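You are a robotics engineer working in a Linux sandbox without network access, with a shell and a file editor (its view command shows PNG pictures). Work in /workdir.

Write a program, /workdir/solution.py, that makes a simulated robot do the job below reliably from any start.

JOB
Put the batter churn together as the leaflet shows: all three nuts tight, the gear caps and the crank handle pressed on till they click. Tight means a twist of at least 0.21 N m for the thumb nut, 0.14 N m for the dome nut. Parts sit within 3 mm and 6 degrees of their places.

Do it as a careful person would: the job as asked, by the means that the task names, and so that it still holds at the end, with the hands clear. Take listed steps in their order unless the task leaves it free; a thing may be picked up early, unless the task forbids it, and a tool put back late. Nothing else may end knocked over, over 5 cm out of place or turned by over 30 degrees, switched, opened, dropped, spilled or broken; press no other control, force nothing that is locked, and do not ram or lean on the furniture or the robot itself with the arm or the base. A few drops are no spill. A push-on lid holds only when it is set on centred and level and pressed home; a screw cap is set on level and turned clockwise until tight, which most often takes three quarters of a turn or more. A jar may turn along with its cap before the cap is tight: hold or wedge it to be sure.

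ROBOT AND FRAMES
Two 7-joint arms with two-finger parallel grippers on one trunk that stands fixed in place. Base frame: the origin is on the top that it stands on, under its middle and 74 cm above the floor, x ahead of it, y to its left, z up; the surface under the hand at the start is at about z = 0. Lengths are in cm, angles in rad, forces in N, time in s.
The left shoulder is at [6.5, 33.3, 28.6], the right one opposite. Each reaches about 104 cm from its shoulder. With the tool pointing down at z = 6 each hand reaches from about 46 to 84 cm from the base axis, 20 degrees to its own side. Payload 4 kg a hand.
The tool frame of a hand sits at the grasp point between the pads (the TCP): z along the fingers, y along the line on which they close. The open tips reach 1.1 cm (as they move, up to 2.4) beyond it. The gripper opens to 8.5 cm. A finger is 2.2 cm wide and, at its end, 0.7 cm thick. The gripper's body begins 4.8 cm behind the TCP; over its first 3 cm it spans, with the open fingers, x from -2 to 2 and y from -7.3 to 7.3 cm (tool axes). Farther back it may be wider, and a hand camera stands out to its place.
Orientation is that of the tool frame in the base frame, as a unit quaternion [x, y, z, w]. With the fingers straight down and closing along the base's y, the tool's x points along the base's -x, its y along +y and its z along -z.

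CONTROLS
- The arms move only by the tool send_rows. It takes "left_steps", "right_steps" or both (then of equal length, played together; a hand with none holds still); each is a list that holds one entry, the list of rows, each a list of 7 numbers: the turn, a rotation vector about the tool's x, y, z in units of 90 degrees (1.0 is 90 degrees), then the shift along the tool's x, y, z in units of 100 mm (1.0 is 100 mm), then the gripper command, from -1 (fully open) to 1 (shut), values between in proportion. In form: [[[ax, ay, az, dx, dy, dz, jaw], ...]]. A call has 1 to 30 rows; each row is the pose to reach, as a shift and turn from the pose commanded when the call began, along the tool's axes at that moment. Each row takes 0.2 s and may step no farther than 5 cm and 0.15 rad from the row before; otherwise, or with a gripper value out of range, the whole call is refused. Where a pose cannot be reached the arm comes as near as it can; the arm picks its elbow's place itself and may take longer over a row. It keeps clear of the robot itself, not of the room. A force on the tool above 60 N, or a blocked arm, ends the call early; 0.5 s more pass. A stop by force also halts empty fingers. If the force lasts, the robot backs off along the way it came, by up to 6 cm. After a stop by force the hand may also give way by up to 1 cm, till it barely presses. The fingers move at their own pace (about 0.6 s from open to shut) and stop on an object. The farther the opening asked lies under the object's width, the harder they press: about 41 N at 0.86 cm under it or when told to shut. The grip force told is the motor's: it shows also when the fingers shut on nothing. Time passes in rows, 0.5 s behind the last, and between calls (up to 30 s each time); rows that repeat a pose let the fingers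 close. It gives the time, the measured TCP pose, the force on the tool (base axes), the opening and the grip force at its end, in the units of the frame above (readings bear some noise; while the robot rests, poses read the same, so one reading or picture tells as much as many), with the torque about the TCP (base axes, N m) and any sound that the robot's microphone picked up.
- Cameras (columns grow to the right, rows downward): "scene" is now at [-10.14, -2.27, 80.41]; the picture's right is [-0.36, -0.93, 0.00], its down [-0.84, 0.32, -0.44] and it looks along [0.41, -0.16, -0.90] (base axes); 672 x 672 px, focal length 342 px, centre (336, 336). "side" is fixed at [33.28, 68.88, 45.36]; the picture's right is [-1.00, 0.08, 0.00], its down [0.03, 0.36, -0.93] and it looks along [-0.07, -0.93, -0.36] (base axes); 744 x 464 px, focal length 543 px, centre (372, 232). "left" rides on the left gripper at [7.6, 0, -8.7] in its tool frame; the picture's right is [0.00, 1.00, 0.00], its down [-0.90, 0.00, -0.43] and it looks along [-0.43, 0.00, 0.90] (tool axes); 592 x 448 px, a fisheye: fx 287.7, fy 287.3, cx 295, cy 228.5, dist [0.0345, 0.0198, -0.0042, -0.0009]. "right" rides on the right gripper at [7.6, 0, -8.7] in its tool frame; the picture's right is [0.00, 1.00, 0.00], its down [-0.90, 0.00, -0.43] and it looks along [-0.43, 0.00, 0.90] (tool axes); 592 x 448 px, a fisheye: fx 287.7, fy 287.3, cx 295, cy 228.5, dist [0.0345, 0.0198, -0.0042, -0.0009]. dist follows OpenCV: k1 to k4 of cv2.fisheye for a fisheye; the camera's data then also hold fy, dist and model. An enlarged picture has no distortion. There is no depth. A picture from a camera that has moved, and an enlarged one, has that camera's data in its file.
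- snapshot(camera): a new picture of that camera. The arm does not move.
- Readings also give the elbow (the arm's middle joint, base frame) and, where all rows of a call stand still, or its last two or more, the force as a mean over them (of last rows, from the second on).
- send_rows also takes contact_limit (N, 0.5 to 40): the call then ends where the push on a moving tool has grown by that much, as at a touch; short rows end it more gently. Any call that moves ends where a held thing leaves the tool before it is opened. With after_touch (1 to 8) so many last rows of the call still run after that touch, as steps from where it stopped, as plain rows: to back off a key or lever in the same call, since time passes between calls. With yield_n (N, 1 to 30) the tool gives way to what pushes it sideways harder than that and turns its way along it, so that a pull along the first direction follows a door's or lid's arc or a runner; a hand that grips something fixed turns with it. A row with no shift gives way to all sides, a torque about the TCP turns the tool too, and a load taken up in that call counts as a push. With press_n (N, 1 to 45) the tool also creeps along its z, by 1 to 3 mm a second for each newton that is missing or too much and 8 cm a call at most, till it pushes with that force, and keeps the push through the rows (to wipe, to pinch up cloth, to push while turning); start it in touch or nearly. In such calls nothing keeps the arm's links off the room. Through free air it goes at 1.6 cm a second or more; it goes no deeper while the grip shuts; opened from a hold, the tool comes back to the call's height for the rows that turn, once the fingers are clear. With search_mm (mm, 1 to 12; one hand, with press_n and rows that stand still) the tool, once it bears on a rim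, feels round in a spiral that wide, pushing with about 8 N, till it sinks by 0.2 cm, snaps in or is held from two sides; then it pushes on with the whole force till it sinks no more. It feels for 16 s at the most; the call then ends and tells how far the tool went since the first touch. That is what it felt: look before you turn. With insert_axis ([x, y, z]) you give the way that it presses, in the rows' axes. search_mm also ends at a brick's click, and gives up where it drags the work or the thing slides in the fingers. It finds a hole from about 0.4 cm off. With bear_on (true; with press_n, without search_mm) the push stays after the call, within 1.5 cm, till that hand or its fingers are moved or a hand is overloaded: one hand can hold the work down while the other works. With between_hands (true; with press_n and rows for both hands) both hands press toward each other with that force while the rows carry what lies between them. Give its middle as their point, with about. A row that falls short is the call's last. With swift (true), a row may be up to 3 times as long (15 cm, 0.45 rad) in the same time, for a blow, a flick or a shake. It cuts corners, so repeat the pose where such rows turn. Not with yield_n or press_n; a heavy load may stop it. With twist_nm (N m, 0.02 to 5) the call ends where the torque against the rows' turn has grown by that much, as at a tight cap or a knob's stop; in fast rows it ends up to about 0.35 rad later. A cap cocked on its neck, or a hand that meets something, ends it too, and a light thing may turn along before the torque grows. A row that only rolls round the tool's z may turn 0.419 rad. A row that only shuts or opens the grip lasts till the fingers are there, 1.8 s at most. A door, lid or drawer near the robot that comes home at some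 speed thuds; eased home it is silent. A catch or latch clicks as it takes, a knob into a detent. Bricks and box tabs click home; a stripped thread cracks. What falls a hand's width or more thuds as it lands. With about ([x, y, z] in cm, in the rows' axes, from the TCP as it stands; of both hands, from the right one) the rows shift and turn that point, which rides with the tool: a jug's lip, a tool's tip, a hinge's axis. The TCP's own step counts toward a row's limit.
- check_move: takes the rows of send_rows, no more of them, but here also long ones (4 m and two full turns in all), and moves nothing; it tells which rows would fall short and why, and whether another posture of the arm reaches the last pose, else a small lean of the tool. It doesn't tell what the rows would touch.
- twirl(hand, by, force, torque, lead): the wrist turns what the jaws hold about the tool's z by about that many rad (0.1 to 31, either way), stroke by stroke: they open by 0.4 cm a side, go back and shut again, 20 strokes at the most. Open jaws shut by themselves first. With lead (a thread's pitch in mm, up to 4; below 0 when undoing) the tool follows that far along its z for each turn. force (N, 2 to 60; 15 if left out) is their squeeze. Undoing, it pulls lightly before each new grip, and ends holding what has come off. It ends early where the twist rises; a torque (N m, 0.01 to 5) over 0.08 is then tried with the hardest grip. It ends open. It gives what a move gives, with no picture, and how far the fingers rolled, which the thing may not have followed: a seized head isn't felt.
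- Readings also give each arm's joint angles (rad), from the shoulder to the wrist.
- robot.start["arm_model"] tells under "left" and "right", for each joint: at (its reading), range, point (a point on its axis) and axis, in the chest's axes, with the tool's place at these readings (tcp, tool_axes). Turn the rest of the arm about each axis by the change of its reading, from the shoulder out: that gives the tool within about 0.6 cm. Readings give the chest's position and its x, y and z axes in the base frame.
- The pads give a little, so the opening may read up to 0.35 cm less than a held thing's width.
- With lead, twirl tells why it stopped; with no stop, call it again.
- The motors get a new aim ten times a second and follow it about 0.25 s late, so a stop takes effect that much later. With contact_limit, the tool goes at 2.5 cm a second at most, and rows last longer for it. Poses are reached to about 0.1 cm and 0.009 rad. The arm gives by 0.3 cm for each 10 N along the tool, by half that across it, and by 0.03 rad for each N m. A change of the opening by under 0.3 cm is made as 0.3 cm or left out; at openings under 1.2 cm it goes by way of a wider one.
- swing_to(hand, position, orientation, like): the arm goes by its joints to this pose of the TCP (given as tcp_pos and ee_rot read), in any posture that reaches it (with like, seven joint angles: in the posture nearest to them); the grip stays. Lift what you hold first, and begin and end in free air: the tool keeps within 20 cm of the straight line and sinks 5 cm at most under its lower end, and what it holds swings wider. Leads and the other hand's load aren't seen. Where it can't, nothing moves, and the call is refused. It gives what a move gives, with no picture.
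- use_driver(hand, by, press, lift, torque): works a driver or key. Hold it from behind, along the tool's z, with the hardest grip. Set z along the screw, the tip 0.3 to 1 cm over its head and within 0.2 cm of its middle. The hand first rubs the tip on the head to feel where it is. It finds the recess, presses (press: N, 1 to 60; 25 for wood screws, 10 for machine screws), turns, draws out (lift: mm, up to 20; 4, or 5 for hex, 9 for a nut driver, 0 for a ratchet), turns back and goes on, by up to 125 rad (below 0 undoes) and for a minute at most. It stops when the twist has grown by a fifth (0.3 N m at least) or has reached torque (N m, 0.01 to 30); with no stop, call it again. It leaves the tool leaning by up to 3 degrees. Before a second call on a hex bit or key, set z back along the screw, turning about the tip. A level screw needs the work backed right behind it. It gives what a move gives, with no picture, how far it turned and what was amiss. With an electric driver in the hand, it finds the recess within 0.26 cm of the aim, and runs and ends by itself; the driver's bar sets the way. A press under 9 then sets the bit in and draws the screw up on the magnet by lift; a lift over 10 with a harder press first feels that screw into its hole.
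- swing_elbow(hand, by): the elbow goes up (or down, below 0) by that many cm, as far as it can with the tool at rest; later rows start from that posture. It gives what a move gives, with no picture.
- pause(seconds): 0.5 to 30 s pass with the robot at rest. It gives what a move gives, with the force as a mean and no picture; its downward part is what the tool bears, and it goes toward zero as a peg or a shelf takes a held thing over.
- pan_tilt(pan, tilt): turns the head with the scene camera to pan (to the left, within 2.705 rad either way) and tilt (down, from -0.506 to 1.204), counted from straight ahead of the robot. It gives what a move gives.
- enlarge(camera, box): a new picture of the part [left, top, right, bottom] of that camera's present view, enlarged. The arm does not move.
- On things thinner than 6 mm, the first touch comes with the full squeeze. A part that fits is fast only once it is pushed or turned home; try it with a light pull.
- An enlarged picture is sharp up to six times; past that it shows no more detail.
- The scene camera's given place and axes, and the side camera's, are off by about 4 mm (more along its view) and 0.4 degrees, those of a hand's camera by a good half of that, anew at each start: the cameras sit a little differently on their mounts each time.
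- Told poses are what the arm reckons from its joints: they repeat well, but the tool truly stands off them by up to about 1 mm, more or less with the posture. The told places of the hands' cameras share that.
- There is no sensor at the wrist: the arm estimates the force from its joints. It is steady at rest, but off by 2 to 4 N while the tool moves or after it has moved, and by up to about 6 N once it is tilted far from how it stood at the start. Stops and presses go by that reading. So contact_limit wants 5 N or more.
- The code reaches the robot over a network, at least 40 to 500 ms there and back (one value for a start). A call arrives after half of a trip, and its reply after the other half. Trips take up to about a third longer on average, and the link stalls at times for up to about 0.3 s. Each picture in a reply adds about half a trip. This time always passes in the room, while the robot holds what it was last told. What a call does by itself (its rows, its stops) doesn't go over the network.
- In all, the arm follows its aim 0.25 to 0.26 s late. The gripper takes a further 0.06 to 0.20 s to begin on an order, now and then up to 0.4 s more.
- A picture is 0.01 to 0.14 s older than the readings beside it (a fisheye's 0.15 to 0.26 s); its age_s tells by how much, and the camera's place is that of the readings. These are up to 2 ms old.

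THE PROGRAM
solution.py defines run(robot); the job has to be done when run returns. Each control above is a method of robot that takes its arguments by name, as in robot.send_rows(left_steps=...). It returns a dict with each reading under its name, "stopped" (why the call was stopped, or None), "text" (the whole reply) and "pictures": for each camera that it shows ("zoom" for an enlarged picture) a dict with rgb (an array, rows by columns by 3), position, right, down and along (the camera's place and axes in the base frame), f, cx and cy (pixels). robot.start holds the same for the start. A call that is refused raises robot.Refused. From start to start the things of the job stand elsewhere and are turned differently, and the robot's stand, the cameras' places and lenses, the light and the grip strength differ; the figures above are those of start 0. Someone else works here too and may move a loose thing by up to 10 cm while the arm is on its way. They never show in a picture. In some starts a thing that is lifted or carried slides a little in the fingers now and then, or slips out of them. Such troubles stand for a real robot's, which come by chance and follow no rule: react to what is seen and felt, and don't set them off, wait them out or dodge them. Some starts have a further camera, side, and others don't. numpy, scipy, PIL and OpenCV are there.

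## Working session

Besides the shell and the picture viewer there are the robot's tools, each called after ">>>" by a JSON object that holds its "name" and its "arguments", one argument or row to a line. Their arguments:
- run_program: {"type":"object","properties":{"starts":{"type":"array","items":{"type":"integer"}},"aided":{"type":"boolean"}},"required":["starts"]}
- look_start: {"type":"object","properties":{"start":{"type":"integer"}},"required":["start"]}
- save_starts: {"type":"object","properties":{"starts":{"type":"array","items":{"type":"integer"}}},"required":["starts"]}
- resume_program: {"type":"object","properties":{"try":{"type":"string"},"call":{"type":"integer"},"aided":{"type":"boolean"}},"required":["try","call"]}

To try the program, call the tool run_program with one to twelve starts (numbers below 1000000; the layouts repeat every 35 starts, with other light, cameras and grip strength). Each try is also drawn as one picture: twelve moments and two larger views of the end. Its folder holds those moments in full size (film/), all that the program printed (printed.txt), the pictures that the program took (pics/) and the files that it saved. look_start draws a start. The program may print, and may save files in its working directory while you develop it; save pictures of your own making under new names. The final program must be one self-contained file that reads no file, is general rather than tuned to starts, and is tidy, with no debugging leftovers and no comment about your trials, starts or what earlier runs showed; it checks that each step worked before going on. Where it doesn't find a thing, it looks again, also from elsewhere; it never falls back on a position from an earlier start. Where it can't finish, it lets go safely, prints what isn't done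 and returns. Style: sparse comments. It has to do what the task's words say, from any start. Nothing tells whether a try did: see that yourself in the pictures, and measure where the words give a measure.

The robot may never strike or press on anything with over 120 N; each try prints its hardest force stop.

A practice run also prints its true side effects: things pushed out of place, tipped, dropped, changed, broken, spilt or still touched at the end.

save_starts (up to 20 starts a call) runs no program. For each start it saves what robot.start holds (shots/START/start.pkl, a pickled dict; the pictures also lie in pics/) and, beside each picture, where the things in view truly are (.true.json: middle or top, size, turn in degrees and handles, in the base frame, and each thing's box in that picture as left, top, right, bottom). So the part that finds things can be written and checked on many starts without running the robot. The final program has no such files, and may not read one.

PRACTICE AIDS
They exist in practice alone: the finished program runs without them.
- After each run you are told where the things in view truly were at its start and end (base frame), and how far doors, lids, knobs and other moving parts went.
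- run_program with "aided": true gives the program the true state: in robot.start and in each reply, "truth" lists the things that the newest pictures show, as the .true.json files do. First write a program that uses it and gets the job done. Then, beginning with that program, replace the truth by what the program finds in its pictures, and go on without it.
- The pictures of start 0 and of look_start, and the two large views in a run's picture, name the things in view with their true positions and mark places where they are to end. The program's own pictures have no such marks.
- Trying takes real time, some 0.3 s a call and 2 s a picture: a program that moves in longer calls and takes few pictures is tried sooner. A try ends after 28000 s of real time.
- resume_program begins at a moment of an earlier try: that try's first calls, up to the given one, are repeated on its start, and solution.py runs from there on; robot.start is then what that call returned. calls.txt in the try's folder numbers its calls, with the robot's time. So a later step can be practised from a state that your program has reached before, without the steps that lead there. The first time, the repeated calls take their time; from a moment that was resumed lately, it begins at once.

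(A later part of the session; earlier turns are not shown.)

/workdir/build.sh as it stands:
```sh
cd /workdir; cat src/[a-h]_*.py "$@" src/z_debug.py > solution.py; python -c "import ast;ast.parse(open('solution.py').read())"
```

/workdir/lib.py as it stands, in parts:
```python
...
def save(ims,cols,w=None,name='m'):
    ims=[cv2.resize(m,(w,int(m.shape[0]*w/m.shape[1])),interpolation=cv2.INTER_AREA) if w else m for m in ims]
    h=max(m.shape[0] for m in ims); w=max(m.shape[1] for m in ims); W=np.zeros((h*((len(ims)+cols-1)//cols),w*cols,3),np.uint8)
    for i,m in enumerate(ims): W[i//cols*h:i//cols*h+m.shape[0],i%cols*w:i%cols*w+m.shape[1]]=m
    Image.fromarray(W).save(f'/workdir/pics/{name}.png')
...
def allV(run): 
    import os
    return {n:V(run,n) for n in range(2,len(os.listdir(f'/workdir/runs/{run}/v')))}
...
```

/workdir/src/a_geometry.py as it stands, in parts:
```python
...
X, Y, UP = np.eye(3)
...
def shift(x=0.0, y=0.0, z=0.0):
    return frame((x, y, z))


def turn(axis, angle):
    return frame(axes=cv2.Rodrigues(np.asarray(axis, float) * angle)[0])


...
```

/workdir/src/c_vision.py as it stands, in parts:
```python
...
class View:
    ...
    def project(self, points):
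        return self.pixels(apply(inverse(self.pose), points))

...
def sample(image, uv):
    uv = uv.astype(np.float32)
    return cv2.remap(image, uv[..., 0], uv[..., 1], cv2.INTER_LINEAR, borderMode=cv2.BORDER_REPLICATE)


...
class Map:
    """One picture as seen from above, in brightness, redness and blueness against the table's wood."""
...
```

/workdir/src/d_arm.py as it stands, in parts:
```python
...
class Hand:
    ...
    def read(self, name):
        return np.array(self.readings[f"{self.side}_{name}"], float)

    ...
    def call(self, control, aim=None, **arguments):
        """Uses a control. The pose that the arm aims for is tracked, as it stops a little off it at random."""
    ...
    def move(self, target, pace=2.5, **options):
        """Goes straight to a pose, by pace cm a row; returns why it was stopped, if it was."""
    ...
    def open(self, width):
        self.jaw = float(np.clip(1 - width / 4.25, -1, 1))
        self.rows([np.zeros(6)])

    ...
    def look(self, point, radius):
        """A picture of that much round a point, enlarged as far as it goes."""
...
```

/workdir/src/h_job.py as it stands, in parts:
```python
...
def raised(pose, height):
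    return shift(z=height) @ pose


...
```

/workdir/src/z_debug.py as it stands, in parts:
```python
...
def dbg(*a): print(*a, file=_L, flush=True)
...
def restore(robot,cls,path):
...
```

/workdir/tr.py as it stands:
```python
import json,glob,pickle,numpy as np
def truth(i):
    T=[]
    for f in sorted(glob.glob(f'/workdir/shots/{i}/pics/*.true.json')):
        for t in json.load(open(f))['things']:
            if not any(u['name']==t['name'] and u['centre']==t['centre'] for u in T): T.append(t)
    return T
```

```bash
cd /workdir && cat runs/018_start0/log.txt | cut -c1-400
```

```text
[([26.6, -16.4, 6.3], 82.0, 0), ([26.7, -16.5, 14.4], -8.0, 0), ([27.1, -13.8, 17.8], 82.0, 1)]
TRUTH large gear [26.7, -16.5, 14.4] -8.0 0 -> [26.6, -16.4, 14.3] -8.0 0
   #2 t1502 r send_ 5r j1.00 {'press_n': 12, 'search_mm': 3} [26.5, -16.52, 17.83] F [-0.5, 0.4, 0.8] w 3.0 40.2  STOP row 5 (right hand): it sank and bears again, or is held from two sides; the commanded pose is now the measured one the right tool went since the first touch: [-0.22, -0.07, -0.97]
-31.9, 70.49]
right joints allow a turn about the tool's z of: [3.84, -2.443]
the right tool went since the first touch: [-0.22, -0.07, -0.97]
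chest position: [0.01, 0.01, 28.59]
chest axes: [[1.0, 0.0, 0.0], [0.0, 1.0, 0.0], [0.0, 0.0, 1.0]]
head pan, tilt: [-0.368, 1.112]
stopped in row 5 (right hand): it sank and bears again, or is held from two sides; the commanded pose is now the measured one
[([26.6, -16.4, 6.3], 82.0, 0), ([26.6, -16.4, 14.3], -8.0, 0), ([26.9, -13.9, 16.8], 81.0, 0)]
TRUTH crank arm [26.9, -13.9, 16.8] 81.0 0 -> [26.9, -13.8, 16.6] 82.0 6
   #4 t1503 r send_ 1r j0.08  [26.51, -16.51, 17.82] F [-0.8, 0.5, 0.0] w 3.91 0.0   
[([26.6, -16.4, 6.3], 82.0, 0), ([26.6, -16.4, 14.4], -8.0, 0), ([26.9, -13.8, 16.6], 82.0, 6)]
real 355 cpu 1 calls 5 pics 3
```

```bash
cd /workdir && cat > src/x_test.py <<'E'
def run(robot):
    w=restore(robot,Handler,'011_start0/ck_touch.pkl'); h=w.right; h.jaw=1.0
    def T(): dbg([(t['centre'],t['yaw'],t['tilt'],t['foot_top_z']) for t in robot.snapshot(camera='right')['truth'] if t['name'] in ('thumb nut',)][:1])
    T(); p=h.pose
    h.move(raised(h.pose,-0.5),0.08,contact_limit=6); T()
    h.open(3.7); T()
    h.move(raised(p,3)); h.call('pause',seconds=10); T()
    h.look(p[:3,3]-(0,0,2),2)
    h.move(shift(0.08,0.08,-0.15)@p@turn(UP,-1.5)); T()
    r=h.call('twirl',hand='right',by=5.0,force=15,torque=0.3,lead=1.5); T()
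    r=h.call('twirl',hand='right',by=5.0,force=15,torque=0.3,lead=1.5); T()
E
sh build.sh src/x_test.py
```

```text
(no output)
```

>>> {"name": "resume_program", "arguments": {
  "try": "011_start0",
  "call": 221,
  "aided": true
}}

```text
start 0: the program ran to its end; ended at 425 s after 16 calls; force stops 0; side effects: none; picture: runs/019_start0/film.png
truly, at the start (base frame, cm): churn foot middle [26.6, -16.4, 6.3], turned 82.0 degrees; steel mixing bowl middle [46.1, 12.8, 3.8], turned -68.0 degrees; churn bridge middle [18.4, 11.5, 4.1], turned -150.0 degrees; wire beater middle [44.0, -14.0, 1.8], turned 98.0 degrees; bowl wiper middle [44.5, -54.1, 5.3], turned -88.0 degrees; small gear middle [26.2, -43.6, 1.3], turned -105.0 degrees; wire beater middle [43.2, -28.0, 1.8], turned 133.0 degrees; bowl wiper middle [44.7, -59.6, 5.3], turned -88.0 degrees; small gear middle [24.7, -49.0, 1.3], turned -105.0 degrees; large gear middle [31.3, -56.8, 2.7], turned -105.0 degrees; crank arm middle [26.8, -64.9, 1.7], turned -105.0 degrees; gear cap middle [31.3, -44.9, 1.1], turned -105.0 degrees; thumb nut middle [23.3, -54.4, 1.0], turned -105.0 degrees; gear cap middle [30.0, -49.8, 1.1], turned -105.0 degrees; thumb nut middle [21.8, -60.0, 1.0], turned -105.0 degrees; crank handle middle [20.4, -65.5, 2.2], turned -105.0 degrees
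truly, at the end (base frame, cm): churn foot middle [26.6, -16.4, 6.3], turned 82.0 degrees; steel mixing bowl middle [26.6, -16.3, 5.2], turned -113.0 degrees; churn bridge middle [26.7, -16.4, 13.9], turned -98.0 degrees; wire beater middle [44.0, -14.0, 1.8], turned 98.0 degrees; bowl wiper middle [44.5, -54.1, 5.3], turned -88.0 degrees; wire beater middle [43.2, -28.0, 1.8], turned 133.0 degrees; bowl wiper middle [44.7, -59.6, 5.3], turned -88.0 degrees; large gear middle [31.3, -56.8, 2.7], turned -105.0 degrees; crank arm middle [26.8, -64.9, 1.7], turned -105.0 degrees; gear cap middle [31.3, -44.9, 1.1], turned -105.0 degrees; thumb nut middle [28.1, -5.7, 12.6], turned 96.0 degrees; gear cap middle [30.0, -49.8, 1.1], turned -105.0 degrees; crank handle middle [20.4, -65.5, 2.2], turned -105.0 degrees; dome nut middle [35.2, -48.6, 1.4], turned -105.0 degrees; bridge rest middle [26.6, 11.4, 0.8], turned -72.0 degrees; churn leaflet middle [62.8, -20.5, 13.3], turned -90.0 degrees
```

```bash
cd /workdir && cat runs/019_start0/log.txt | sed 's/  */ /g' | cut -c1-250
```

```text
[([28.1, -5.6, 12.8], -53.0, 1, [12.2, 13.5])]
 #2 t357 r send_ 7r j1.00 {'contact_limit': 6} [28.04, -5.7, 14.62] F [-0.2, -0.7, 1.3] w 2.77 41.4 STOP row 5 (right hand): touch 
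[([28.1, -5.7, 12.8], -54.0, 0, [12.2, 13.4])]
 #4 t359 r send_ 1r j0.13 [28.04, -5.7, 14.62] F [0.0, -0.4, 1.1] w 3.69 0.0 
[([28.1, -5.7, 12.8], -54.0, 0, [12.2, 13.4])]
 #6 t360 r send_ 2r j0.13 [28.06, -5.63, 17.72] F [0.4, 0.6, -0.3] w 3.69 0.0 
[([28.1, -5.7, 12.8], -54.0, 0, [12.2, 13.4])]
 #11 t378 r send_ 16r j0.13 [28.17, -5.56, 14.51] F [-1.2, -0.4, 0.9] w 3.69 0.1 
[([28.1, -5.7, 12.8], -54.0, 0, [12.2, 13.4])]
TRUTH thumb nut [28.1, -5.6, 12.8] -53.0 1 -> [28.1, -5.7, 12.7] 22.0 0
 #13 t402 r twirl {'by': 5.0, 'force': 15, 'torque': 0.3, 'lead': 1.5} [28.07, -5.7, 14.35] F [-0.8, -0.2, 0.6] w 4.07 0.0 ('J', [1.445, 0.393, 0.747, 2.077, -0.386, 0.813, -0.686], 'T', [0.0, -0.1, 0.05]) fingers rolled: 4.992 | strokes: 3
[([28.1, -5.7, 12.7], 22.0, 0, [12.1, 13.3])]
TRUTH thumb nut [28.1, -5.7, 12.7] 22.0 0 -> [28.1, -5.7, 12.6] 96.0 0
 #15 t424 r twirl {'by': 5.0, 'force': 15, 'torque': 0.3, 'lead': 1.5} [28.08, -5.67, 14.24] F [0.4, 0.3, -0.4] w 4.07 0.0 ('J', [1.595, 0.457, 0.972, 2.084, -0.518, 0.86, -2.395], 'T', [-0.14, 0.18, 0.1]) fingers rolled: 4.992 | strokes: 3
[([28.1, -5.7, 12.6], 96.0, 0, [12.0, 13.2])]
real 74 cpu 1 calls 16 pics 8
```

```bash
cd /workdir && cat > t1.py <<'E'
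exec(open('lib.py').read())
ims=[]
for run in ('009_start0','008_start3','008_start7','008_start11'):
    vs=[v for v in allV(run).values() if v.bend is not None][:2]
    for v in vs:
        m=Map(v); light=cv2.GaussianBlur(m.tones[...,0].astype(np.float32),(0,0),0.7)
        sl=np.hypot(*np.gradient(light)); ok=cv2.erode(m.valid.astype(np.uint8),np.ones((7,7)))>0
        im=np.clip(sample(v.smooth,v.project(m.POINTS))*1.2,0,255).astype(np.uint8)*m.valid[...,None]
        im[(sl>0.05)&ok]=(0,255,255); im[(sl>0.08)&ok]=(0,0,255)
        ims.append(im[40:230,130:460][::-1,::-1].astype(np.uint8))
save(ims,4,480)
E
python t1.py
```

```text
(no output)
```

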